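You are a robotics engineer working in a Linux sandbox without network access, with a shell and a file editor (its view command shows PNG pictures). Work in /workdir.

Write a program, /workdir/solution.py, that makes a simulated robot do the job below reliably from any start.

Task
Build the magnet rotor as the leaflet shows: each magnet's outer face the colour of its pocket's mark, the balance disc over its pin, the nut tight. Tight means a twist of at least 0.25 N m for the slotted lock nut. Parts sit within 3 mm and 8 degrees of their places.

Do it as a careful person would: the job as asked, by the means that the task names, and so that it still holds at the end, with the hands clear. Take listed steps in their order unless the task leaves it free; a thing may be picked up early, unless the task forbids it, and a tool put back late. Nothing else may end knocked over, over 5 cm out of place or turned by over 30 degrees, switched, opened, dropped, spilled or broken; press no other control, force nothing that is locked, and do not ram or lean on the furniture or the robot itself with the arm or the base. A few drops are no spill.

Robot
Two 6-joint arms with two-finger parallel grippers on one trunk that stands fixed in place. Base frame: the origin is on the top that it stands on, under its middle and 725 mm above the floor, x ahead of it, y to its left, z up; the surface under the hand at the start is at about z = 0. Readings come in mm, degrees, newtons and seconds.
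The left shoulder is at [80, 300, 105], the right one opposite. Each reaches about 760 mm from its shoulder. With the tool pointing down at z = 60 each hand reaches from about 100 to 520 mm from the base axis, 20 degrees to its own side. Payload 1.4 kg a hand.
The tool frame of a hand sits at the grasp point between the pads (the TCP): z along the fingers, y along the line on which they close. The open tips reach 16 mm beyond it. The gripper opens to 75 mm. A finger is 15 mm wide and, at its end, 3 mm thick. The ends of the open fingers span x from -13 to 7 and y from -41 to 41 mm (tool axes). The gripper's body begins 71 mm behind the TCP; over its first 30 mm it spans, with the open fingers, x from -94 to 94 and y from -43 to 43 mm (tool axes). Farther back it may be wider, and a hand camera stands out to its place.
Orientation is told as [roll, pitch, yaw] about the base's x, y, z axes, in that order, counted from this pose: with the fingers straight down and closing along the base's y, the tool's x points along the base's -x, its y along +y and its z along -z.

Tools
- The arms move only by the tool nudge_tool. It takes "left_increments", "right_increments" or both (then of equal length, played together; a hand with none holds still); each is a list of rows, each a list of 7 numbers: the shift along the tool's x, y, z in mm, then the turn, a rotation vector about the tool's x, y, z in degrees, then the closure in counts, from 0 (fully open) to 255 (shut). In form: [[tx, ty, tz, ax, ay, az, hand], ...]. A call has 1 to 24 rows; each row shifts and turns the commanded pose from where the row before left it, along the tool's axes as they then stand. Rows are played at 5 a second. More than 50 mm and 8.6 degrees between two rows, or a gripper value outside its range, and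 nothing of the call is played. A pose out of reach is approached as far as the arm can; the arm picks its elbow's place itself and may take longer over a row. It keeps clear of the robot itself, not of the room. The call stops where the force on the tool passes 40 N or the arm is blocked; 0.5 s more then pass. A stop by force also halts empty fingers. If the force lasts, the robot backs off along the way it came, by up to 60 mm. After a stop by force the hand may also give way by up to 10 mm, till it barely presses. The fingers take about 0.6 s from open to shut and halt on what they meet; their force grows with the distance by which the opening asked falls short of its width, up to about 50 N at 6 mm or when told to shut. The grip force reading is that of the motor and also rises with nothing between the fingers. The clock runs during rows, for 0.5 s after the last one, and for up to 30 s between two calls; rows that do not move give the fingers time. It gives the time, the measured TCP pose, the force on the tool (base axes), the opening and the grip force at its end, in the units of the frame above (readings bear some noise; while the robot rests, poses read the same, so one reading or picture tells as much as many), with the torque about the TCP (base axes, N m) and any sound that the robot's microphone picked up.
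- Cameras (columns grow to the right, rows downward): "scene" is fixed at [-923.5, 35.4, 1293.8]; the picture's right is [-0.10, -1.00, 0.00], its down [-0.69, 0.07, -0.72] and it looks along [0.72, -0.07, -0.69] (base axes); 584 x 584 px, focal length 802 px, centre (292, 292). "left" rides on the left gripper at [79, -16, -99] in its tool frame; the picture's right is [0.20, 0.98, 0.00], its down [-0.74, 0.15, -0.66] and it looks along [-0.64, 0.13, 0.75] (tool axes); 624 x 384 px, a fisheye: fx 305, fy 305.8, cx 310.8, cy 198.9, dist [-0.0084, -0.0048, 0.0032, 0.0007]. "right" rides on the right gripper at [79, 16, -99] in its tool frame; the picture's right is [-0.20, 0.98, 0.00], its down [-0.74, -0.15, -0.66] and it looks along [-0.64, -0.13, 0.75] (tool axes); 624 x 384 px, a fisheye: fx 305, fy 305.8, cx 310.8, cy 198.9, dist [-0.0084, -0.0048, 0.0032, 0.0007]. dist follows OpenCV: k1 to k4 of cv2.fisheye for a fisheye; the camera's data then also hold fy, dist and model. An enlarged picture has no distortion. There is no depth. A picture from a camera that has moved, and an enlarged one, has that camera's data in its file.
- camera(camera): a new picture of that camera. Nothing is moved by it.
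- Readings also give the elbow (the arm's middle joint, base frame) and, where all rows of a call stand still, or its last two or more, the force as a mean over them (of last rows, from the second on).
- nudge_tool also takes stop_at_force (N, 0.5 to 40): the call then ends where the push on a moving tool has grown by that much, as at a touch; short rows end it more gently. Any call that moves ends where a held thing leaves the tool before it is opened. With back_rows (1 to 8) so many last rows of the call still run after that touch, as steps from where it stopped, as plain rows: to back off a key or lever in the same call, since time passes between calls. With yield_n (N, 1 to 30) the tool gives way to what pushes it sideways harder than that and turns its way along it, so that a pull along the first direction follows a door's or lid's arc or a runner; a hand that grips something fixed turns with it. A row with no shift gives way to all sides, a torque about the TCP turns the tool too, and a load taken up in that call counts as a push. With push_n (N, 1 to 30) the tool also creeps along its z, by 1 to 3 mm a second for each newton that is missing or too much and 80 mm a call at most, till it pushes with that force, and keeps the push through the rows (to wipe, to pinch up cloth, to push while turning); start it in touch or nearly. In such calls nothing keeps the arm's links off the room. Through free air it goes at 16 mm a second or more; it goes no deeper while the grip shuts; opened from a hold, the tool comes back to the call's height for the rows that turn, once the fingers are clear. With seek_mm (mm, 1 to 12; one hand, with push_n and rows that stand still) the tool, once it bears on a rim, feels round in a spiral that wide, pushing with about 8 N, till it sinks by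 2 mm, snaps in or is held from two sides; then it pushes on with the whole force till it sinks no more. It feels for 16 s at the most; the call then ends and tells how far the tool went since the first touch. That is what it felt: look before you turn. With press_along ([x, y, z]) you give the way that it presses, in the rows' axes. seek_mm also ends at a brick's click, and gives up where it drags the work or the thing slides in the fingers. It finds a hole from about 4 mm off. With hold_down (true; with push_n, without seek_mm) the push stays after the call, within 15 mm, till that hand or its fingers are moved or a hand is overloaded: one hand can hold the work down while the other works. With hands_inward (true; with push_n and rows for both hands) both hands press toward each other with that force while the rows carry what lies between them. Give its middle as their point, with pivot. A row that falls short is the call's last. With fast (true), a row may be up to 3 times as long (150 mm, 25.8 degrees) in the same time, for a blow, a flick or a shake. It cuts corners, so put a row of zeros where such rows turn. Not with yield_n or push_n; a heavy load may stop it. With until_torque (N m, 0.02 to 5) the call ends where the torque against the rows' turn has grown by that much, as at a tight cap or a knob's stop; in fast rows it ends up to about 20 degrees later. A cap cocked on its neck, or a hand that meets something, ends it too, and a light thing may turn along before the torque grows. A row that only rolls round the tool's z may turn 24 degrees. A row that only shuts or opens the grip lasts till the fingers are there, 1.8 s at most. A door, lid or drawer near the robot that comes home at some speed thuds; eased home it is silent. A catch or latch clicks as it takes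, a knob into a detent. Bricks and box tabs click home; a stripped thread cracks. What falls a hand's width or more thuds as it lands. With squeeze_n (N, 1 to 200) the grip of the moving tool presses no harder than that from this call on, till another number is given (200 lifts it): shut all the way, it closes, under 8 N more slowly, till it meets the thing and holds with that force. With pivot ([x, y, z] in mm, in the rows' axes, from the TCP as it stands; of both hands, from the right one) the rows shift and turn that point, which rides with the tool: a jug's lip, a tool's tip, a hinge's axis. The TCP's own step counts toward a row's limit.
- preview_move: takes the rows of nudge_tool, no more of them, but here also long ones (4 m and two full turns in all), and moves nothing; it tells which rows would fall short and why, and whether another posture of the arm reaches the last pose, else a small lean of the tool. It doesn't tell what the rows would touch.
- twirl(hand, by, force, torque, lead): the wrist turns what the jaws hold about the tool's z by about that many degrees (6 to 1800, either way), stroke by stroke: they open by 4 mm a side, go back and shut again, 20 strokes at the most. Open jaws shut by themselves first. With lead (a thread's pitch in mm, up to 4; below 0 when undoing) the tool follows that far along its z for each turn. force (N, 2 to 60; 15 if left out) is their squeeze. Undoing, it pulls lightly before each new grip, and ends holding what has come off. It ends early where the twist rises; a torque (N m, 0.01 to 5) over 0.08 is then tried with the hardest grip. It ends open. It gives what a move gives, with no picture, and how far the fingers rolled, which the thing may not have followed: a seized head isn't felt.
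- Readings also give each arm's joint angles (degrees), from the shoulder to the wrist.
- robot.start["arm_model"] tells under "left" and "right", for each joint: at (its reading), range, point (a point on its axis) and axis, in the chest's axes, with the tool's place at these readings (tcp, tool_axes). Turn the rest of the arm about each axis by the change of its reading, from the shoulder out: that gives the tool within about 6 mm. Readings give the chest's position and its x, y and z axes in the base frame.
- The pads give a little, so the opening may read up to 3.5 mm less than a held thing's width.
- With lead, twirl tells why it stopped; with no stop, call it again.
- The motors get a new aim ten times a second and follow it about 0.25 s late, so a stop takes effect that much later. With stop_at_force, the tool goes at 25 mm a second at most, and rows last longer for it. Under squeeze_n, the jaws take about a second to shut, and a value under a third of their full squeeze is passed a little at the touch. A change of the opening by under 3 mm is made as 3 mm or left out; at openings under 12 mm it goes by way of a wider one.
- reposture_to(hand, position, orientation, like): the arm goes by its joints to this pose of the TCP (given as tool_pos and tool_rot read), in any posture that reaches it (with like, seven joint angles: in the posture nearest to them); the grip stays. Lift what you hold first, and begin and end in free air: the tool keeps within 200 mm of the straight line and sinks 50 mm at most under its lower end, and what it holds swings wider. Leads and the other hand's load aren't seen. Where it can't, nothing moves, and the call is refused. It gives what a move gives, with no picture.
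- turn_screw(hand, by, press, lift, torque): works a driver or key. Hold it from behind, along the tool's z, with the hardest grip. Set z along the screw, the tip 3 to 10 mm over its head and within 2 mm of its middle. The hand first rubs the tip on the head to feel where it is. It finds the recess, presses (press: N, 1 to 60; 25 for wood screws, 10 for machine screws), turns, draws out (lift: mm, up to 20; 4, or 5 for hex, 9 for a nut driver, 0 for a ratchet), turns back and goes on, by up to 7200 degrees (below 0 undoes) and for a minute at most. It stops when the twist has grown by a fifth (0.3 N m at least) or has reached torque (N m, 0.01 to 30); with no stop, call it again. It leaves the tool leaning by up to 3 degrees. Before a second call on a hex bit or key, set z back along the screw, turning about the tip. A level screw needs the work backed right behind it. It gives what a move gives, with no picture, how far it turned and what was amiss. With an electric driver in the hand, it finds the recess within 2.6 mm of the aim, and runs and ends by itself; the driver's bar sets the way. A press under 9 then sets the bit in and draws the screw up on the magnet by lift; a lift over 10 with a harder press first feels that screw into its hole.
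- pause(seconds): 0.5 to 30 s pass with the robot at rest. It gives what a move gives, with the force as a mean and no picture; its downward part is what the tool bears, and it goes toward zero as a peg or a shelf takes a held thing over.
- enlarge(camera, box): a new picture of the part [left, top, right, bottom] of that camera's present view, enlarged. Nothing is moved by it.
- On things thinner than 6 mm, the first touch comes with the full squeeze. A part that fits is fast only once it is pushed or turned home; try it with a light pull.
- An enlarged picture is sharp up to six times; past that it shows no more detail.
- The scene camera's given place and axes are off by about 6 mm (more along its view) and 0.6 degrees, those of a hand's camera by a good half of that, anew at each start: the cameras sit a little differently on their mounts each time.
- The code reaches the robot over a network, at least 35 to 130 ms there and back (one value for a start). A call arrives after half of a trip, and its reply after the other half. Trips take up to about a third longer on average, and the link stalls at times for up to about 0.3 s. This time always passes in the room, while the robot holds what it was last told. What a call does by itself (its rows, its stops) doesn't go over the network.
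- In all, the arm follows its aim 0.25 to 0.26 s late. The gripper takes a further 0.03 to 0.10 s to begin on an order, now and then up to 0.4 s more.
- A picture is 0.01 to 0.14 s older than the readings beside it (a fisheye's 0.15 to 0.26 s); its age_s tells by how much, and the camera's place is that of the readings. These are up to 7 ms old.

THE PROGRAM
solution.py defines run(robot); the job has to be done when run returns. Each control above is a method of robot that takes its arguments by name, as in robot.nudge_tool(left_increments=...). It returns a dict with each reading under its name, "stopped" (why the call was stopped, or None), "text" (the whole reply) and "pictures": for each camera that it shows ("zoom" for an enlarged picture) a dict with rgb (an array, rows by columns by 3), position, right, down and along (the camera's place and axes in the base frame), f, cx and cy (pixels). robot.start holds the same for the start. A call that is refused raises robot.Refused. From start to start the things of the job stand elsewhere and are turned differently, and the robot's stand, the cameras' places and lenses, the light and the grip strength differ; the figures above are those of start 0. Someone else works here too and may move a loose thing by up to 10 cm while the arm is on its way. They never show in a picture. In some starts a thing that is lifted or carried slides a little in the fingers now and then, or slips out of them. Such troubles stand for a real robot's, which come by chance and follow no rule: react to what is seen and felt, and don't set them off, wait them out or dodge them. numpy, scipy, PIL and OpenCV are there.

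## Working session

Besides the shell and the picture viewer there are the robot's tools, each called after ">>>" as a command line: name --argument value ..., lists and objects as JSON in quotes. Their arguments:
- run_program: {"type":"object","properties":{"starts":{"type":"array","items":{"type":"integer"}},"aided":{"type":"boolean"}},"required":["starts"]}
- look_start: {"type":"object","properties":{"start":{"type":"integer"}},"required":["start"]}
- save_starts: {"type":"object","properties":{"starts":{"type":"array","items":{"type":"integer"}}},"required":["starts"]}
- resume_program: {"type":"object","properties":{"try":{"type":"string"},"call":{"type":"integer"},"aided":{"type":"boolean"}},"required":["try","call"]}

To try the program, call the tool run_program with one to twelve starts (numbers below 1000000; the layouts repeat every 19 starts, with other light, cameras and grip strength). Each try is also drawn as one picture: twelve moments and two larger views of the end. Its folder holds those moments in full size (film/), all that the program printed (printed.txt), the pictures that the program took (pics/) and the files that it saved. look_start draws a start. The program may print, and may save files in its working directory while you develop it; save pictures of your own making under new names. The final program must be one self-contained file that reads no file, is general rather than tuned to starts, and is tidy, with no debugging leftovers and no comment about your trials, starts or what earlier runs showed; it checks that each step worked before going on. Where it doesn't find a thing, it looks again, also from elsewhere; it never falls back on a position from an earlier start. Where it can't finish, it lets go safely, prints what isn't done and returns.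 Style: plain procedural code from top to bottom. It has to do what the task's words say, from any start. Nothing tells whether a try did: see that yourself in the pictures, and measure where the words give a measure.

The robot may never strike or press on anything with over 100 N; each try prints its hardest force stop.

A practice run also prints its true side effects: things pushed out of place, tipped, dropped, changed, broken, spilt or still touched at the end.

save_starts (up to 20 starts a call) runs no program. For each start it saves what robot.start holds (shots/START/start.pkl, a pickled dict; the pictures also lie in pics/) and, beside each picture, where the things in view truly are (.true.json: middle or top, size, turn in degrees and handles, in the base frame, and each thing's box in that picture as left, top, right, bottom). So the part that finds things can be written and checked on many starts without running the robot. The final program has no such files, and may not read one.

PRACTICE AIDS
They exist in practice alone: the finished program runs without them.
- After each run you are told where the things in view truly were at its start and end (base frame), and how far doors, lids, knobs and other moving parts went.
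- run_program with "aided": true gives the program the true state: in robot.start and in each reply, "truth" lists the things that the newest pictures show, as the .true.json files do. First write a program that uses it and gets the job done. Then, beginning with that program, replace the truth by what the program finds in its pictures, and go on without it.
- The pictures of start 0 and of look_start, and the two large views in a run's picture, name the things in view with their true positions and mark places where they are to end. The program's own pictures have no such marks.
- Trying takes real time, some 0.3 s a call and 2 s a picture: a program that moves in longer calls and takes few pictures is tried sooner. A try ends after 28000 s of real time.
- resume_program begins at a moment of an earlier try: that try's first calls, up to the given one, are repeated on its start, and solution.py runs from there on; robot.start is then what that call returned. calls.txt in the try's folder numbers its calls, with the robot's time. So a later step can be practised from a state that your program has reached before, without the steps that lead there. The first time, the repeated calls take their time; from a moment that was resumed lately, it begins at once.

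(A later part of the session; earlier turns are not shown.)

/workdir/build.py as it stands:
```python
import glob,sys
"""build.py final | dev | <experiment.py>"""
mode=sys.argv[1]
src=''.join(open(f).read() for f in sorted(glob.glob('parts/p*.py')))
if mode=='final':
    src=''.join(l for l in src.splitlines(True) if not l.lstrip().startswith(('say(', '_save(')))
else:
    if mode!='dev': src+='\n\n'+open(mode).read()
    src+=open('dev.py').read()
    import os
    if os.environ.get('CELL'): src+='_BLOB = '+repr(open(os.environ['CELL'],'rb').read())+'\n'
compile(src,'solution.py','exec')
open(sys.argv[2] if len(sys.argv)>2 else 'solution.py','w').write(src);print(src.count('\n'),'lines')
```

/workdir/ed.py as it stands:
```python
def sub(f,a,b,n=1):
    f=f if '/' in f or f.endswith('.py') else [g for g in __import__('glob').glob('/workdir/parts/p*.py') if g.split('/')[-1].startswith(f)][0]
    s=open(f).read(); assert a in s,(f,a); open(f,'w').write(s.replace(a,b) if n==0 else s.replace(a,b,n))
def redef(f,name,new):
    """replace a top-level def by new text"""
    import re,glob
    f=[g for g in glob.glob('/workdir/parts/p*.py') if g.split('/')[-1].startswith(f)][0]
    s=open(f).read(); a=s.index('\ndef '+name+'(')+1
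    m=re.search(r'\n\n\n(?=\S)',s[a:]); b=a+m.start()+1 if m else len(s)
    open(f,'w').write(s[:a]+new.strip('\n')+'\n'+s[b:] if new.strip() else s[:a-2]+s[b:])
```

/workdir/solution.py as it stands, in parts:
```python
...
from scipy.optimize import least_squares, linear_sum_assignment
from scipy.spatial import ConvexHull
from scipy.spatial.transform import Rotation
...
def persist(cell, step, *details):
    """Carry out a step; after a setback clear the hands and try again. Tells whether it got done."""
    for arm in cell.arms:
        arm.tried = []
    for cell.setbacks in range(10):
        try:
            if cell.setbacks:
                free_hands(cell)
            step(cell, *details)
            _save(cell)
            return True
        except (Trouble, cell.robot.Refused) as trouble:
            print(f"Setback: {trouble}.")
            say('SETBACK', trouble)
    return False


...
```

```bash
cd /workdir && cat parts/p4_vision.py
```

```text
# ---------------------------------------------------------------- seeing

def view_of(picture, pose, bodies=(), warmth=0.0):
    """A picture as brightness, redness, blueness and greenness, with its camera and what is in the way."""
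    rgb = np.float32(picture["rgb"] * np.exp([-warmth / 2, 0, warmth / 2]))
    red, green, blue = np.moveaxis(cv2.GaussianBlur(rgb, (0, 0), 1.0), -1, 0)
    features = np.dstack([red + green + blue + 30, 4 * (red - green), 4 * (blue - red), 4 * (2 * green - red - blue)])
    return Record(rgb=rgb, features=features, pose=pose, bodies=list(bodies),
                  f=np.array([picture["f"], picture.get("fy", picture["f"])]),
                  centre=np.array([picture["cx"], picture["cy"]]) - 0.5, dist=picture.get("dist"))


def pixels(lens, local):
    """Where points in the camera's axes lie in its picture."""
    if lens.dist is None:
        return lens.centre + lens.f * local[..., :2] / np.maximum(local[..., 2:], 1)
    off_axis = norm(local[..., :2], axis=-1, keepdims=True) + 1e-9
    angle = np.arctan2(off_axis, local[..., 2:])
    return lens.centre + lens.f * local[..., :2] / off_axis * angle * np.polyval([*lens.dist[::-1], 1], angle**2)


def project(view, points):
    return pixels(view, (points - view.pose[:3, 3]) @ view.pose[:3, :3])


def inside(view, uv):
    return ((uv > 3) & (uv < np.array(view.features.shape[1::-1]) - 4)).all(-1)


def sample(image, uv):
    places = np.float32(uv).reshape(-1, uv.shape[-2], 2)
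    values = cv2.remap(image, places[..., 0], places[..., 1], cv2.INTER_LINEAR, borderMode=cv2.BORDER_REPLICATE)
    return values.reshape(uv.shape[:-1] + image.shape[2:])


def scale_at(view, point):
    """Pixels to a millimetre."""
    return view.f[0] / max((point - view.pose[:3, 3]) @ view.pose[:3, 2], 30)


def hand_view(arm, picture):
    T = tool(arm)
    bodies = [carry(T, body) for body in finger_bodies(arm.width)]
    if arm.load is not None:
        bodies.append(carry(T @ arm.hold, arm.load.kind.hull))
    return view_of(picture, T @ arm.mount, bodies, arm.warmth)


def close_up(cell, arm, points, margin=0.0):
    """An enlarged picture of these points and what lies round them; None if they are out of sight."""
    points = np.vstack([points + margin * step for step in ring(1, 0, 8)])
    uv = pixels(arm.lens, carry(inv(tool(arm) @ arm.mount), points))
    if inside(arm.lens, uv).mean() < 0.3:
        return None
    size = np.array(arm.lens.features.shape[1::-1])
    low, high = (uv.min(0) - 4).clip(0, size - 24), (uv.max(0) + 4).clip(24, size)
    reply = cell.robot.enlarge(camera=arm.name, box=[int(value) for value in (*low, *high)])
    return hand_view(arm, reply["pictures"]["zoom"])


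def behind(view, bodies):
    """The same view with these bodies in the way."""
    return Record(**{**vars(view), "bodies": list(bodies)})


def core_bodies(cell):
    bodies = [drum(55.5, -62, -1, 16), drum(11, 0, SHAFT_TOP, 8)]
    return [carry(cell.core.pose, body) for body in bodies] if cell.core in cell.things else []


def screens(cell, thing):
    """The bodies that may hide a thing; a holder's top is taken a little low, for what lies on it."""
    if thing.kind is CORE:
        return [carry(rider.pose, rider.kind.hull) for rider in riders(cell, thing)]
    others = [other for other in all_of(cell, BAR) + all_of(cell, HOLDER) if thing not in (other, other.holder)]
    bodies = [carry(raised(other.pose, -2 * (other.kind is HOLDER)), other.kind.hull) for other in others]
    return core_bodies(cell) + bodies


def visible_edges(view, model, T):
    eye = view.pose[:3, 3]
    edges = unhidden(placed(model(carry(inv(T), eye)), T), eye, view.bodies, 0.8)
    to_eye = eye - edges[:, :3]
    facing = (to_eye * edges[:, 9:12]).sum(1) > 0.2 * norm(to_eye, axis=1)
    return placed(edges[facing & inside(view, project(view, edges[:, :3]))], inv(T))


def edge_normals(view, edges):
    """Each edge's place in the picture, and the way across it to its inner side."""
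    uv = project(view, edges[:, :3])
    along, inward = (project(view, edges[:, :3] + 0.1 * edges[:, k:k + 3]) - uv for k in (3, 6))
    across = along[:, ::-1] * [-1, 1] / (norm(along, axis=1, keepdims=True) + 1e-9)
    return uv, across * np.sign((inward * across).sum(1, keepdims=True))


def contrast(change, colours, brightness):
    return np.where(colours.any(-1), (change * colours).sum(-1), norm(change, axis=-1)) / (4 * brightness)


def best_match(view, model, poses, shifts, spacing):
    """Of all these poses, each moved by each shift, the one whose edges show the most contrast."""
    reach = max(1.0, 0.6 * spacing * scale_at(view, poses[0][:3, 3]))
    features = cv2.GaussianBlur(view.features, (0, 0), 0.6 * reach)
    best, most = poses[0], -np.inf
    for T in poses:
        edges = placed(visible_edges(view, model, T), T)
        edges = edges[::1 + len(edges) // 120]
        if len(edges) < 15:
            continue
        across = reach * edge_normals(view, edges)[1]
        uv = project(view, edges[:, :3] + shifts[:, None])
        inner, outer = sample(features, uv + across), sample(features, uv - across)
        steps = contrast(inner - outer, edges[:, 12:], (inner + outer)[..., 0] / 2)
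        score = (steps.clip(-0.1, 0.1) * inside(view, uv)).mean(1)
        if score.max() > most:
            best, most = shifted(T, shifts[score.argmax()]), score.max()
    return best


def grid(spacing, *spans):
    axes = [spacing * np.arange(-int(span / spacing), int(span / spacing) + 1) for span in spans]
    return np.stack(np.meshgrid(*axes, indexing="ij"), -1).reshape(-1, len(spans))


def find_edges(view, edges, reach):
    """For each edge the nearest strong step within so many pixels: its place, normal and whether there is one."""
    uv, across = edge_normals(view, edges)
    reach = max(3, int(reach))
    offsets = np.arange(-reach - 1, reach + 2)
    profile = sample(view.features, uv[:, None] + across[:, None] * offsets[:, None])
    steps = contrast(profile[:, 2:] - profile[:, :-2], edges[:, None, 12:], profile[..., 0].mean(1, keepdims=True))
    rows = np.arange(len(edges))
    peak = (np.minimum(steps, 0.064 + 0.2 * steps) * (1 - 0.5 * (offsets[1:-1] / reach)**2)).argmax(1)
    for _ in range(2):
        peak = peak.clip(1, 2 * reach - 1)
        peak += np.argmax([steps[rows, peak + k] for k in (-1, 0, 1)], axis=0) - 1
    found = (peak > 0) & (peak < 2 * reach)
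    peak = peak.clip(1, 2 * reach - 1)
    before, top, after = (steps[rows, peak + k] for k in (-1, 0, 1))
    offset = peak - reach + np.clip(0.5 * (before - after) / np.minimum(before - 2 * top + after, -1e-9), -1, 1)
    return uv + across * offset[:, None], across, found & (top > 0.02)


def fit_edges(view, model, guess, spread, reaches=(3, 2, 1.2, 0.8), start=None):
    """The pose that lays a model on the picture's edges, and the share of its edges that are borne out.

    The spread tells how far each of the six parts of a step may well lead from the guess.
    """
    T = guess if start is None else start
    scale, prior = scale_at(view, guess[:3, 3]), np.array(spread, float)**-2
    nudges = [step_pose(0.01 * unit) for unit in np.eye(6)]
    for reach in reaches:
        edges = visible_edges(view, model, T)
        if len(edges) < 20:
            return guess, 0.0
        seen, across, found = find_edges(view, placed(edges, T), reach * scale)

        def misses(pose):
            return ((seen - project(view, carry(pose, edges[:, :3]))) * across).sum(1) / scale

        for width in (0.5 * reach, 0.5 * reach, 0.3 * reach, 0.3 * reach):
            miss = misses(T)
            slope = np.column_stack([(miss - misses(T @ nudge)) / 0.01 for nudge in nudges])
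            weighted = slope.T * found / (1 + (miss / width)**2)**2 / (2 * width)**2
            T = T @ step_pose(np.linalg.solve(weighted @ slope + np.diag(prior),
                                              weighted @ miss - prior * step_between(guess, T)))
    return T, np.mean(found & (abs(misses(T)) < max(0.5, 1 / scale)))


def colours_at(view, points):
    """1 where the picture is red, -1 where it is blue, else 0."""
    values = sample(view.features, project(view, points))
    red, blue = (values[..., channel] / (4 * values[..., 0]) for channel in (1, 2))
    return 1.0 * ((red > 0.09) & (red > -0.7 * blue)) - 1.0 * (blue > 0.09)


def painted(view, T, lowest=1.0):
    """How well a magnet at T bears out the colours: 1 fully, -1 if they are swapped; None if it is hidden."""
    spots = [line((2 * x, -9, 45), (2 * x, 9, 45), UP, UP, ANY) for x in (-1, 1)]
    for x, y in itertools.product((-1, 1), repeat=2):
        spots.append(line((2 * x, 13 * y, lowest), (2 * x, 13 * y, 44.5), UP, (0, y, 0), ANY, 6))
        spots.append(line((4 * x, 6 * y, lowest), (4 * x, 6 * y, 44.5), UP, (x, 0, 0), ANY, 4))
    spots = visible_edges(view, lambda eye: np.vstack(spots), T)
    if len(spots) < 6:
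        return None
    return np.mean(colours_at(view, carry(T, spots[:, :3])) * np.sign(spots[:, 0]))


def strange_colours(cell, view, points):
    """The picture's colours at these points, and where they tell whether an unknown magnet is there.

    They don't where a point is hidden, or in line with a known magnet, a mark, the trunk, the leaflet or the wall.
    """
    eye, uv = view.pose[:3, 3], project(view, points)
    trunk, mark = drum(45, 0, 900, 8), box((6, 16, 17), 0, (52.5, 0, -17))
    coloured = [trunk] + [carry(thing.pose, thing.kind.hull) for thing in all_of(cell, BAR) + cell.scenery]
    coloured += [carry(cell.core.pose @ flat((0, 0, 0), 45 * index), mark) for index in range(8)]
    coloured += [carry(cell.core.pose @ pocket(index, -2), box((8, 26, 2))) for index in cell.filled]
    telling = inside(view, uv) & in_sight(points, eye, view.bodies + screens(cell, new_thing(BAR)), 1)
    return colours_at(view, points), telling & in_sight(eye + 4 * (points - eye), eye, coloured, 3)


def fit_colours(cell, space, clues):
    """The magnet that best explains the colours that a block of points shows from several sides.

    It is found by trial and error from many starts. Returns its pose, and for each side
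    the area that bears it out and the area that speaks against it.
    """
    points, normals = magnet_skin()
    corner, spacing, shape = space[0, 0, 0], norm(space[1, 0, 0] - space[0, 0, 0]), np.array(space.shape[:3])
    inner = np.pad(np.ones(shape - 2, bool), 1)
    clues = [(eye, colours * inner, telling | ~inner) for eye, colours, telling in clues]

    def areas(poses):
        R, middles = poses[:, :3, :3], poses[:, :3, 3]
        places = (points @ R.transpose(0, 2, 1) + middles[:, None] - corner) / spacing
        places = np.ravel_multi_index(np.moveaxis(places.round().astype(int), -1, 0), shape, mode="clip")
        sides = []
        for eye, colours, telling in clues:
            to_eye = np.einsum("nij,ni->nj", R, eye - middles) / norm(eye - middles, axis=1, keepdims=True)
            shown, colour = (to_eye @ normals.T).clip(0) * telling.take(places), colours.take(places)
            sides.append([(shown * (colour * points[:, 0] > 0)).sum(1), (shown * (colour == 0)).sum(1)])
        return np.array(sides).T

    votes = sum(telling * np.where(colours, 1, -1) for _, colours, telling in clues)
    likely = cell.chance.choice(space[votes >= min(2, votes.max())], 1500)
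    poses = frame(likely, Rotation.random(len(likely), cell.chance).as_matrix())
    for count, scatter in zip(np.geomspace(800, 12, 16), np.geomspace(1, 0.06, 16)):
        steps = cell.chance.normal(0, scatter, (len(poses), 10, 6)) * np.repeat([4, 14], 3)
        steps[:, 0] = 0
        trials = poses.repeat(10, 0) @ step_pose(steps.reshape(-1, 6))
        scores = (areas(trials).sum(2) @ [1, -0.6]).reshape(-1, 10)
        kept = np.argsort(-scores.max(1))[:int(count)]
        poses = trials[10 * kept + scores[kept].argmax(1)]
    return poses[0] @ frame(-BAR.middle), *areas(poses[:1])[0]


def pin_detail(view, T):
    """How much fine detail shows where a pin on T's x axis would stand out from the plain top; None if hidden."""
    points = np.vstack([ring(radius, z, 8) for radius in (1.2, 2.5) for z in np.arange(1, PIN_TOP + 1, 1.5)])
    points, eye = points + [PIN_RADIUS, 0, 0], carry(inv(T), view.pose[:3, 3])
    backdrop = points + (points - eye) * points[:, 2:] / (eye[2] - points[:, 2:])
    uv = project(view, carry(T, points))
    clear = (norm(backdrop, axis=1) < 36) & in_sight(backdrop, eye, [drum(13.5, 0, SHAFT_TOP + 1, 12)], 0)
    clear &= inside(view, uv) & in_sight(carry(T, points), view.pose[:3, 3], view.bodies, 2)
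    if clear.sum() < 20:
        return None
    fine, coarse = (cv2.GaussianBlur(np.log(view.features[..., 0]), (0, 0), blur * scale_at(view, T[:3, 3]))
                    for blur in (0.2, 1.2))
    return sample(abs(fine - coarse), uv[clear]).mean()


def hole_turn(view, T):
    """By how much the small hole of a disc at T lies turned from its x axis; None if it doesn't show.

    Unlike a reflection, the hole is a dark spot with a sharp rim in even surroundings.
    """
    angles = np.arange(0, 360, 0.5)
    spots = np.vstack([ring(radius, PLATE_TOP, 12) for radius in (2, 4, 6)]) + [PIN_RADIUS, 0, 0]
    points = carry(T, spots @ turn(2, -angles))
    uv = project(view, points)
    bodies = view.bodies + [carry(T, drum(21, PLATE_TOP, HUB_TOP))]
    seen = inside(view, uv) & in_sight(points, view.pose[:3, 3], bodies, 0.3)
    within, round_it, beyond = np.hsplit(np.log(sample(view.features, uv)[..., 0]), 3)
    steps = round_it - within - abs(beyond - round_it)
    score = np.percentile(steps * seen[:, :12] * seen[:, 12:24], 30, axis=1).clip(0)
    near = abs(wrap(angles - angles[score.argmax()])) < 8
    say('hole', score.max(), score[~near].max(), angles[score.argmax()])
    if score.max() < 0.07 + 3 * score[~near].max():
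        return None
    weights = (score - score.max() / 2).clip(0) * near
    return heading(weights @ ring(1, 0, len(angles)))


# ---------------------------------------------------------------- measuring

def calibrate_camera(cell, arm):
    """Find where the camera truly sits from the outline of the open fingers, and its cast from their grey."""
    T = tool(arm)
    edges = finger_edges(arm.width)
    view = close_up(cell, arm, carry(T, edges[:, :3]), 8)
    view.bodies = []
    shifts = grid(1.0, 10, 10, 7) * [1, 1, 2] @ view.pose[:3, :3].T
    guess = best_match(view, lambda eye: edges, [T], shifts, 1.5)
    seen, quality = fit_edges(view, lambda eye: edges, guess, (9, 9, 9, 0.01, 0.01, 0.01), (2, 1.2, 0.8))
    if quality > 0.7:
        arm.mount = inv(seen) @ T @ arm.mount
        spots = [(x, side * arm.width / 2, z) for x in (-4, 0, 4) for z in (-4, 0, 4, 8) for side in (-1, 1)]
        red, _, blue = sample(view.rgb, project(view, carry(seen, spots))).mean(0)
        arm.warmth += np.log(red / blue)
    return quality > 0.7


def levelled(T, height):
    return flat([*T[:2, 3], height], heading(T[:3, 0]))


def calibrate_arms(cell):
    """Fit the joints' errors to all that has been seen: things stand level, and the core stays put."""
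    side, q, seen, level, tilt_error, core = (np.array([getattr(sighting, name) for sighting in cell.sightings])
                                              for name in ("side", "q", "seen", "level", "tilt_error", "core"))
    error = 0.3 + norm(seen[:, :3, 3], axis=1) / 250

    def placings(errors):
        poses = [true_pose(arm, q, own) for arm, own in zip(cell.arms, errors.reshape(2, 9))]
        return np.where(side[:, None, None], poses[1], poses[0]) @ seen

    def misses(errors):
        T = placings(errors)
        parts = [errors / np.tile([2.0] * 6 + [0.7] * 3, 2), (T[:, 2, 3] - level) / error,
                 np.degrees(T[:, 0, 2]) / tilt_error, np.degrees(T[:, 1, 2]) / tilt_error]
        if core.any():
            middle = np.average(T[core], axis=0, weights=error[core]**-2)
            parts += [((T[core, :2, 3] - middle[:2, 3]) / error[core, None]).ravel(),
                      np.degrees(T[core, :3, 0] @ middle[:3, 1]) / 0.5]
        return np.concatenate(parts)

    errors = least_squares(misses, np.concatenate([arm.errors for arm in cell.arms]), loss="soft_l1", f_scale=2).x
    cell.arms[0].errors, cell.arms[1].errors = errors.reshape(2, 9)
    for sighting, T in zip(cell.sightings, placings(errors)):
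        if sighting.thing.sighting is sighting:
            sighting.thing.pose = levelled(T, sighting.level)
    for thing in cell.things:
        if thing.holder is not None:
            thing.pose = thing.holder.pose @ thing.slot


def new_thing(kind, pose=None, holder=None):
    """A thing that rides on a holder or on the core has its slot there; a handled one may lie anyhow."""
    return Record(kind=kind, pose=pose, holder=holder, slot=None, handled=kind is BAR, sighting=None, view=None,
                  hole_shows=False)


def squared_up(kind, T):
    """A pose with the axis that is nearly upright, if there is one, made quite so."""
    axis = T[:3, abs(T[2, :3]).argmax()]
    tilt = np.cross(axis * np.sign(axis[2]), UP)
    R = Rotation.from_rotvec(tilt * (norm(tilt) < 0.12)).as_matrix()
    return frame(carry(T, kind.middle), R @ T[:3, :3]) @ frame(-kind.middle)


def note(cell, arm, thing, T):
    """Take in that a thing's view shows it at T. Returns that pose by the improved calibration.

    For planning, a loose thing is lifted out of whatever it seems to have sunk into.
    """
    if thing.handled:
        T = squared_up(thing.kind, T)
        thing.pose = raised(T, np.clip(-gaps(carry(T, thing.kind.hull), obstacles(cell, arm, thing)).min(), 0, 4))
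        return T
    kind, seen = thing.kind, inv(tool(arm)) @ T
    thing.sighting = Record(thing=thing, side=cell.arms.index(arm), q=joints(arm, arm.reading), seen=seen,
                            level=kind.level, tilt_error=kind.tilt_error, core=kind is CORE)
    cell.sightings.append(thing.sighting)
    calibrate_arms(cell)
    change = tool(arm) @ seen @ inv(T)
    thing.view.pose, thing.view.bodies = change @ thing.view.pose, [carry(change, body) for body in thing.view.bodies]
    return change @ T


def all_of(cell, kind):
    return [thing for thing in cell.things if thing.kind is kind]


def riders(cell, holder):
    return [thing for thing in cell.things if thing.holder is holder]


def model_of(cell, thing):
    if thing.kind is not HOLDER:
        return thing.kind.edges
    return lambda eye: holder_edges(eye, [magnet.slot[:3, 3] for magnet in riders(cell, thing)])


def locate(view, thing, model, guesses, span):
    """Fit a thing within a span of one of these poses. Returns its pose and the quality of the fit.

    An arm that is not yet calibrated misjudges the distance, so nearer and farther are tried as well.
    """
    spacing, tilt = max(2.0, span / 12), 8 if thing.handled else 4
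    shifts = np.pad(grid(spacing, span, span), ((0, 0), (0, 1)))
    spread = (3, 3, 3, 6, 6, 6) if thing.kind is BAR else (20, 20, 15, tilt, tilt, 10 if thing.kind.period else 0.01)
    ray, fits = guesses[0][:3, 3] - view.pose[:3, 3], []
    for farther in (0,) if thing.handled else (0, -0.04, 0.04, -0.08, 0.08, -0.12, 0.12):
        guess = best_match(view, model, [shifted(T, farther * ray) for T in guesses], shifts, spacing)
        fits.append(fit_edges(view, model, guess, spread, (2 * spacing, 3, 2, 1.2, 0.8)))
        if not 0.2 < fits[-1][1] < 0.8:
            break
    return max(fits, key=lambda fit: fit[1])


def measure(cell, arm, thing, span=14.0):
    """The pose of a thing as seen from where the arm is; None if it isn't there."""
    kind = thing.kind
    points = carry(thing.pose, kind.hull)
    if arm.load is not None:
        points = np.vstack([points, carry(tool(arm) @ arm.hold, arm.load.kind.hull)])
    view = close_up(cell, arm, points, span)
    if view is None:
        return None
    if arm.load is not None:
        measure_load(cell, arm, view)
    thing.view = behind(view, view.bodies + screens(cell, thing))
    guesses = [spun(thing.pose, kind.middle, yaw) for yaw in ((-6, -3, 0, 3, 6) if kind.period else [0])]
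    T, quality = locate(thing.view, thing, model_of(cell, thing), guesses, span)
    coloured = kind is not BAR or (painted(thing.view, T) or 0) > 0.6
    return note(cell, arm, thing, T) if quality > 0.55 and coloured else None


def measure_on_shaft(cell, thing, core):
    """Find the disc or the nut on the shaft in the core's latest view. Tells whether it is there."""
    view, model = cell.core.view, thing.kind.edges
    view = behind(view, view.bodies[:4] + core_bodies(cell))
    yaw = heading((inv(core) @ thing.pose)[:3, 0])
    heights = np.arange(0 if thing.kind is DISC else HUB_TOP, 42, 1.0)
    guess = best_match(view, model, [core @ flat((0, 0, 0), yaw)], np.outer(heights, core[:3, 2]), 1.5)
    T, quality = fit_edges(view, model, guess, (0.7, 0.7, 4, 2, 2, 0.01))
    slot = inv(core) @ T
    say('on shaft', thing.kind.name, quality, step_between(np.eye(4), slot), _true(thing.kind.name))
    if quality < 0.5 or norm(slot[:2, 3]) > 3:
        return False
    angle = hole_turn(view, T) if thing.kind is DISC else None
    thing.holder, thing.slot = cell.core, flat(slot[2, 3] * UP, yaw + (angle or 0))
    thing.hole_shows = angle is not None
    thing.pose = cell.core.pose @ thing.slot
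    return True


def viewpoints(cell, arm, thing, nearest=115):
    """Joint readings for a clear look at a thing, each from another side than those before, and not too slantwise."""
    middle, q, sights = carry(thing.pose, thing.kind.middle), np.zeros((0, 6)), np.zeros((0, 3))
    turns = np.array([leaning(yaw, lean) @ turn(2, roll)
                      for yaw in range(0, 360, 20) for lean in range(0, 49, 12) for roll in range(0, 360, 90)])
    for distance in nearest + np.array([0, 55, 125, 205]):
        poses = frame(middle, turns) @ frame((0, 0, -distance))
        more, eyes = joints_for(arm, poses), (poses @ arm.mount)[:, :3, 3]
        easy = (comfort(cell, arm, poses, OPEN) > 15) & (abs(more[:, 4]) < 40) & (abs(more[:, 5]) < 100)
        easy &= clearance(cell, arm, more + arm.errors[:6], OPEN) > 25
        easy &= in_sight(eyes, middle + 20 * UP, core_bodies(cell), 0) | (apart(middle, cell.core.pose) < 65)
        q, sights = np.vstack([q, more[easy]]), np.vstack([sights, eyes[easy] - middle])
        if len(q) > 11:
            break
    sights /= norm(sights, axis=1, keepdims=True)
    chosen = [norm(q[:, 4:] * [3, 1], axis=1).argmin()] if len(q) else []
    while 0 < len(chosen) < min(6, len(q)):
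        chosen.append((norm(sights[:, None] - sights[chosen], axis=2).min(1) * (sights[:, 2] - 0.3)).argmax())
    return list(q[chosen])


def fit_slid_load(view, model, T):
    """Fit a load that may have slid along the x and z of the tool at T, or have turned about its y.

    Returns the tool pose at which it would sit as it was gripped, and the quality.
    The greater the turn, the more edges must bear it out.
    """
    pad, shifts, fits = frame((0, 0, 10)), (grid(1.0, 10, 0, 13) + [0, 0, 6]) @ T[:3, :3].T, []
    pitches = np.arange(-60, 61, 6)
    for guess in T @ pad @ frame(R=turn(1, pitches)) @ inv(pad):
        start = best_match(view, model, [guess], shifts, 1.5)
        fits.append(fit_edges(view, model, guess, (3, 0.4, 10, 1.2, 3, 0.6), start=start))
    margins = [(2 * quality - 1) * len(visible_edges(view, model, pose)) for pose, quality in fits]
    return fits[np.argmax(margins - abs(pitches))]


def measure_load(cell, arm, view):
    """Refresh how the load sits in the fingers, whose soft pads let it tilt a little, and whether it shows there."""
    T, hold = tool(arm), arm.gripped

    def model(eye):
        return placed(arm.load.kind.edges(carry(inv(hold), eye)), hold)

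    bare = behind(view, view.bodies[:4] + core_bodies(cell))
    seen, quality = fit_edges(bare, model, T, (0.7, 0.4, 0.5, 1.2, 0.8, 0.6))
    step = step_between(T, seen)
    if 0 < quality < 0.72 or norm(step[:3]) > 1.5 or abs(step[4]) > 1.5:
        slid, better = fit_slid_load(bare, model, T)
        say('slid?', quality, step, better, step_between(T, slid))
        if better > max(0.6, quality + 0.1 * (quality < 0.72)):
            seen, quality = slid, better
            arm.gripped = inv(T) @ seen @ hold
    if quality > 0.55:
        arm.hold, arm.load_seen = inv(T) @ seen @ hold, True
        view.bodies[4] = carry(T @ arm.hold, arm.load.kind.hull)
    elif 0 < quality < 0.4:
        arm.load_seen = False
```

```bash
cd /workdir && cat parts/p3_models.py; for s in 312 313 314 317 318; do echo $s; grep -E "released" runs/043_start$s/dev.txt | wc -l; grep pockets runs/043_start$s/dev.txt | tail -1 | cut -c1-140; done
```

```text
# ---------------------------------------------------------------- the parts' shapes
# An edge model has a row for each sample: its point, the edge's direction, the way to its
# inner side, the normal of the face that shows it, and how the colour changes inwards.

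RED, BLUE, DARK, BRIGHT, ANY = np.array([[0, 1, 0, 0], [0, 0, 1, 0], [-1, 0, 0, 0], [1, 0, 0, 0], [0, 0, 0, 0]], float)
UP = np.array([0.0, 0.0, 1.0])


def line(a, b, inward, facing, colour, spacing=2.5):
    a, b = np.array(a, float), np.array(b, float)
    count = int(norm(b - a) / spacing + 0.5)
    points = a + np.outer((np.arange(count) + 0.5) / max(count, 1), b - a)
    return np.hstack([points, np.tile(np.r_[(b - a) / norm(b - a), inward, facing, colour], (count, 1))])


def panel(corners, colour):
    """The edges of a flat face whose corners run anticlockwise."""
    corners = np.array(corners, float)
    facing = np.cross(corners[1] - corners[0], corners[2] - corners[1])
    facing /= norm(facing)
    return np.vstack([line(a, b, np.cross(facing, b - a) / norm(b - a), facing, colour)
                      for a, b in zip(corners, np.roll(corners, -1, 0))])


def circle(radius, z, count, colour=ANY, foot=False):
    """A level circle: the rim of a top face, or the foot of a round wall."""
    out, up = ring(1, 0, count), np.tile(UP, (count, 1))
    sides = [up, out] if foot else [-out, up]
    return np.hstack([ring(radius, z, count), np.cross(up, out), *sides, np.tile(colour, (count, 1))])


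def outline(eye, corners, colour=ANY, spacing=2.5):
    """The silhouette of a convex body as seen from the eye."""
    middle = corners.mean(0)
    axes = np.linalg.svd([middle - eye])[2]
    seen = (corners - eye) @ axes.T
    rim = corners[ConvexHull(seen[:, 1:] / seen[:, :1]).vertices]
    lines = []
    for a, b in zip(rim, np.roll(rim, -1, 0)):
        inward = np.cross(eye - a, b - a)
        inward *= np.sign(inward @ (middle - a)) / norm(inward)
        lines.append(line(a, b, inward, (eye - a) / norm(eye - a), colour, spacing))
    return np.vstack(lines)


def placed(edges, T):
    directions = edges[:, 3:12].reshape(-1, 3, 3) @ T[:3, :3].T
    return np.hstack([carry(T, edges[:, :3]), directions.reshape(-1, 9), edges[:, 12:]])


def box(size, bevel=0.0, foot=(0, 0, 0)):
    signs = np.array(list(itertools.product((-1, 1), repeat=3)))
    corners = np.vstack([signs * (np.array(size) / 2 - bevel * (1 - axis)) for axis in np.eye(3)])
    return np.unique(corners, axis=0) + foot + size[2] / 2 * UP


def drum(radius, bottom, top, count=24):
    return np.vstack([ring(radius, bottom, count), ring(radius, top, count)])


def in_sight(points, eye, bodies, margin):
    """Which points none of these convex bodies, grown by the margin, hides from the eye."""
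    clear = np.ones(points.shape[:-1], bool)
    for body in bodies:
        planes = np.unique(ConvexHull(body).equations.round(5), axis=0)
        start = planes[:, :3] @ eye + planes[:, 3] - margin
        rate = (points - eye) @ planes[:, :3].T + 1e-9
        entry = np.where(rate < 0, -start / rate, 0).max(-1)
        clear &= entry >= np.where(rate > 0, -start / rate, 1).min(-1).clip(max=1)
    return clear


def unhidden(edges, eye, bodies, margin):
    return edges[in_sight(edges[:, :3], eye, bodies, margin)]


def finger_edges(width):
    lines = []
    for side in (-1, 1):
        for a, b, inward in (((6, 0, 15.7), (-3.5, 0, 15.7), (0, 0, -1)),
                             ((-6.62, 0, 13), (-19.68, 0, -2), (1, 0, 0)),
                             ((6.7, 1.4, 16), (6.7, 3, 16), (0, 0, -1)),
                             ((7, 3.08, 13), (7, 6.81, -8), (0, -side, 0))):
            a, b = ((x, side * (width / 2 + out), z) for x, out, z in (a, b))
            lines.append(line(a, b, inward, (0.6, 0, -0.8), DARK, 0.7 if a[2] == 16 else 2.0))
    return np.vstack(lines)


def finger_bodies(width):
    levels = [[(7, 3, 16), (-5, 3, 16), (7, 7, -10), (-27, 6, -10)],
              [(7, 7, -10), (-27, 6, -10), (7, 34, -62), (-72, 30, -62)]]
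    return [np.array([(x, side * (width / 2 + t), z) for x, out, z in level for t in (0, out)])
            for level in levels for side in (-1, 1)]


def core_edges(eye):
    parts = [circle(55, -0.6, 60), circle(8.1, SHAFT_TOP, 20)]
    for index in range(8):
        colour = BLUE if index % 2 else RED
        top = panel([(49.56, -8.18, 0), (54.11, -8.18, 0), (54.11, 8.18, 0), (49.56, 8.18, 0)], colour)
        side = panel([(55.3, -7.35, -17.1), (55.3, 7.35, -17.1), (55.3, 7.35, -1.3), (55.3, -7.35, -1.3)], colour)
        parts.append(placed(np.vstack([top, side]), flat((0, 0, 0), 45 * index)))
    return unhidden(np.vstack(parts), eye, [drum(11, 0, SHAFT_TOP - 2, 10)], 0)


def magnet_edges(eye):
    """The silhouette with the colour that shows just inside it, and the seam where the red half meets the blue one."""
    edges, corners = outline(eye, box(MAGNET, 0.6), spacing=1.5), box(MAGNET)
    rays = edges[:, :3] + edges[:, 6:9] - eye + 1e-9
    entry = np.minimum((corners.min(0) - eye) / rays, (corners.max(0) - eye) / rays).max(1, keepdims=True)
    edges[:, 12:] = np.where(eye[0] + entry * rays[:, :1] > 0, RED, BLUE)
    seams = [line((0, 13 * s, 1), (0, 13 * s, 44), (1, 0, 0), (0, s, 0), (RED - BLUE) / 2, 1.5) for s in (-1, 1)]
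    seams += [line((0, -12, z), (0, 12, z), (1, 0, 0), s * UP, (RED - BLUE) / 2, 1.5) for s, z in ((-1, 0), (1, 45))]
    return np.vstack([edges] + seams)


def magnet_skin():
    """Points all over a magnet, counted from its middle, and their normals, as long as the area round each."""
    rows = []
    for axis, side in itertools.product(np.eye(3), (-1, 1)):
        counts = np.where(axis, 1, (2, 6, 10))
        ticks = [((np.arange(count) + 0.5) / count - 0.5) * size for count, size in zip(counts, MAGNET)]
        normal = side * axis * np.prod(MAGNET / counts) / MAGNET
        rows += [np.r_[point + side * axis * MAGNET / 2, normal] for point in itertools.product(*ticks)]
    return np.hsplit(np.array(rows), 2)


def holder_edges(eye, slots=()):
    """The white block and the magnets that stand in these slots."""
    corners = np.array([(54.7, -59.7, 0), (54.7, 59.7, 0), (-54.7, 59.7, 0), (-54.7, -59.7, 0)])
    parts = [panel(corners + HOLDER_TOP * UP, BRIGHT)[::2]]
    parts += [line(a, b, UP, (a + b) / norm(a + b), ANY, 8) for a, b in zip(corners, np.roll(corners, -1, 0))]
    magnets = [box(MAGNET - 16 * UP, 0.6, slot + 16 * UP) for slot in slots]
    edges = np.vstack(parts + [outline(eye, magnet, ANY, 3) for magnet in magnets])
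    return unhidden(edges[(edges[:, 2] < 20) | (edges[:, 2] > 21.5)], eye, magnets, -0.3)


def disc_edges(eye):
    edges = np.vstack([circle(50, PLATE_TOP - 0.2, 80), circle(50, 0.2, 80, foot=True), circle(20.7, HUB_TOP, 36),
                       circle(21, PLATE_TOP, 36, foot=True), circle(12.5, HUB_TOP, 30)])
    return unhidden(edges, eye, [drum(21, PLATE_TOP, HUB_TOP, 16)], -0.5)


def nut_edges(eye):
    face = np.vstack([circle(18.8, NUT_HEIGHT, 40), circle(12.7, NUT_HEIGHT, 40)])
    return np.vstack([outline(eye, drum(19, 0.2, NUT_HEIGHT - 0.2, 48), ANY, 2),
                      face, placed(face, frame(NUT_HEIGHT * UP, turn(0, 180)))])


def either_way(kind, T):
    """The two poses that a magnet or the nut can be said to have, the one with its z axis more upwards first."""
    return sorted([T, T @ frame(2 * kind.middle, turn(0, 180))], key=lambda T: -T[2, 2])


def pocket(index, height=0.0):
    """A magnet over a pocket, in the core's frame, with the colour of the mark outwards; even pockets are red."""
    return flat((0, 0, 0), 45 * index) @ flat((POCKET_RADIUS, 0, height), 180 * (index % 2))


def kind_of(name, edges, hull, blocks, level, period, tilt_error):
    """Blocks are x, y, half sizes, corner radius and top; the period is that of its outline's turn."""
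    middle = (hull.max(0) + hull.min(0)) / 2
    return Record(name=name, edges=edges, hull=hull, blocks=blocks, level=level, period=period,
                  tilt_error=tilt_error, middle=middle, radius=norm(hull - middle, axis=1).max())


SLOTS = np.array([[x, y, SLOT_FLOOR] for x in (-24, 24) for y in (-32, 32)])
CORE = kind_of("rotor core", core_edges, np.vstack([drum(55, -18, 0), ring(10, SHAFT_TOP, 6)]),
               [(0, 0, 0, 0, 55, 0), (0, 0, 0, 0, 12, 35), (0, 0, 0, 0, 10, SHAFT_TOP), (0, 0, 65, 65, 1, -83)],
               CORE_TOP, 90, 0.2)
HOLDER = kind_of("magnet holder", holder_edges, box((110, 120, HOLDER_TOP)), [(0, 0, 55, 60, 0, HOLDER_TOP)],
                 0.0, 180, 0.4)
BAR = kind_of("magnet", magnet_edges, box(MAGNET), [(0, 0, 4, 13, 0, 45)], 0.0, 360, 2.0)
DISC = kind_of("balance disc", disc_edges, np.vstack([drum(50, 0, PLATE_TOP, 16), ring(21, HUB_TOP, 12)]),
               [(0, 0, 0, 0, 50, PLATE_TOP), (0, 0, 0, 0, 21, HUB_TOP)], 0.0, 0, 0.5)
NUT = kind_of("lock nut", nut_edges, drum(19, 0, NUT_HEIGHT, 12), [(0, 0, 0, 0, 19, NUT_HEIGHT)], 0.0, 0, 2.0)
LEAFLET = kind_of("leaflet", None,
                  np.array([(x, y, z) for x in (-210, 210) for y, z in ((-96, 0), (57, 265), (96, 0))]),
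                  [(0, 9.5 * step + 10, 215, 116 - 9.5 * step, 10, 33 * step + 38) for step in range(8)], 0.0, 360, 0.5)
WALL = kind_of("wall", None, box((3000, 20, 900), 0, (0, 10, 0)), [(0, 500, 1500, 500, 15, 900)], 0.0, 360, 0.5)
312
8
[392 617] pockets [1.0, 1.0, 1.0, 1.0, 1.0, 1.0, 1.0, 1.0]
313
8
[349 580] pockets [1.0, None, 1.0, 1.0, 1.0, 1.0, 1.0, 1.0]
314
8
[316 485] pockets [1.0, None, 1.0, 1.0, 1.0, 1.0, 1.0, 1.0]
317
8
[322 504] pockets [1.0, None, None, 1.0, 1.0, 1.0, 1.0, 1.0]
318
8
[327 509] pockets [1.0, 1.0, 1.0, 1.0, 0.86, 1.0, 1.0, 1.0]
```

```bash
cd /workdir && cat > tmp/edit18.py <<'E'
import sys; sys.path.insert(0,'/workdir')
from ed import *
sub('p7','''        except (Trouble, cell.robot.Refused) as trouble:''','''        except (Trouble, cell.robot.Refused, QhullError, ValueError) as trouble:''')
sub('p1','''from scipy.spatial import ConvexHull''','''from scipy.spatial import ConvexHull, QhullError''')
E
python tmp/edit18.py && python -c "import scipy; print(scipy.__version__); from scipy.spatial import QhullError" && python build.py final && grep -nE "say\(|_seen\(|_true|_save|open\(|angle_between|pickle" solution.py; python -m pyflakes solution.py 2>/dev/null; awk 'length>120' solution.py | wc -l; md5sum solution.py; grep -n "#" solution.py | cut -c1-150 | head -50
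```

```text
1.16.1
2157 lines
0
d9b2b0af209c485ff2b8ef60a18e4ebb  solution.py
16:# The robot.
17:DOWN = np.diag([-1.0, 1.0, -1.0])            # tool axes with the fingers straight down
18:SHOULDER = np.array([20.0, 0.0, 105.0])      # from the foot of an arm
22:WRIST = np.array([-44.0, 0.0, -166.3])       # where the last two axes meet, in the tool frame
25:FRICTION = np.array([0.2, 0.5, 0.65, 0.5, 0.65, 0.35])   # degrees by which a joint trails its command
26:STIFFNESS = np.array([80.0, 80.0, 80.0, 10.0, 10.0, 10.0])   # N m to the radian
27:ROW_GRAIN = np.repeat([0.1, 0.01], 3)        # the robot takes a row's shift and turn no finer than this
29:PARKED = np.array([0.0, -25.0, 75.0, 84.0, 0.0, 0.0])    # the hand is above everything
36:          (-85, 10, -55, 16)]                # spheres: x, distance outside the pad, z, radius
40:# The room kept round the trunk and round an arm's foot: half sizes, corner radius, bottom and top.
44:# The parts. Each has its frame in the middle of its underside, the core in that of its top face.
46:SHAFT_TOP = 52.0                             # above the core's top, as are the next three
47:NUT_CATCH = 24.0                             # where the thread takes hold of the nut
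52:MAGNET = np.array([8.0, 26.0, 45.0])         # the red face looks along +x
58:FIRM_TWIST = 0.35                            # N m: the 0.25 asked for, and what the joints' friction may add
59:RELEASE_DEPTH = 22.0                         # from this deep in its pocket a magnet slides home
73:# ---------------------------------------------------------------- geometry
154:# ---------------------------------------------------------------- kinematics
207:# ---------------------------------------------------------------- clearance
300:# ---------------------------------------------------------------- moving
463:# ---------------------------------------------------------------- the parts' shapes
464:# An edge model has a row for each sample: its point, the edge's direction, the way to its
465:# inner side, the normal of the face that shows it, and how the colour changes inwards.
645:# ---------------------------------------------------------------- seeing
918:# ---------------------------------------------------------------- measuring
1129:# ---------------------------------------------------------------- searching
1466:# ---------------------------------------------------------------- planning grips
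1634:# ---------------------------------------------------------------- handling
1900:# ---------------------------------------------------------------- the job
```

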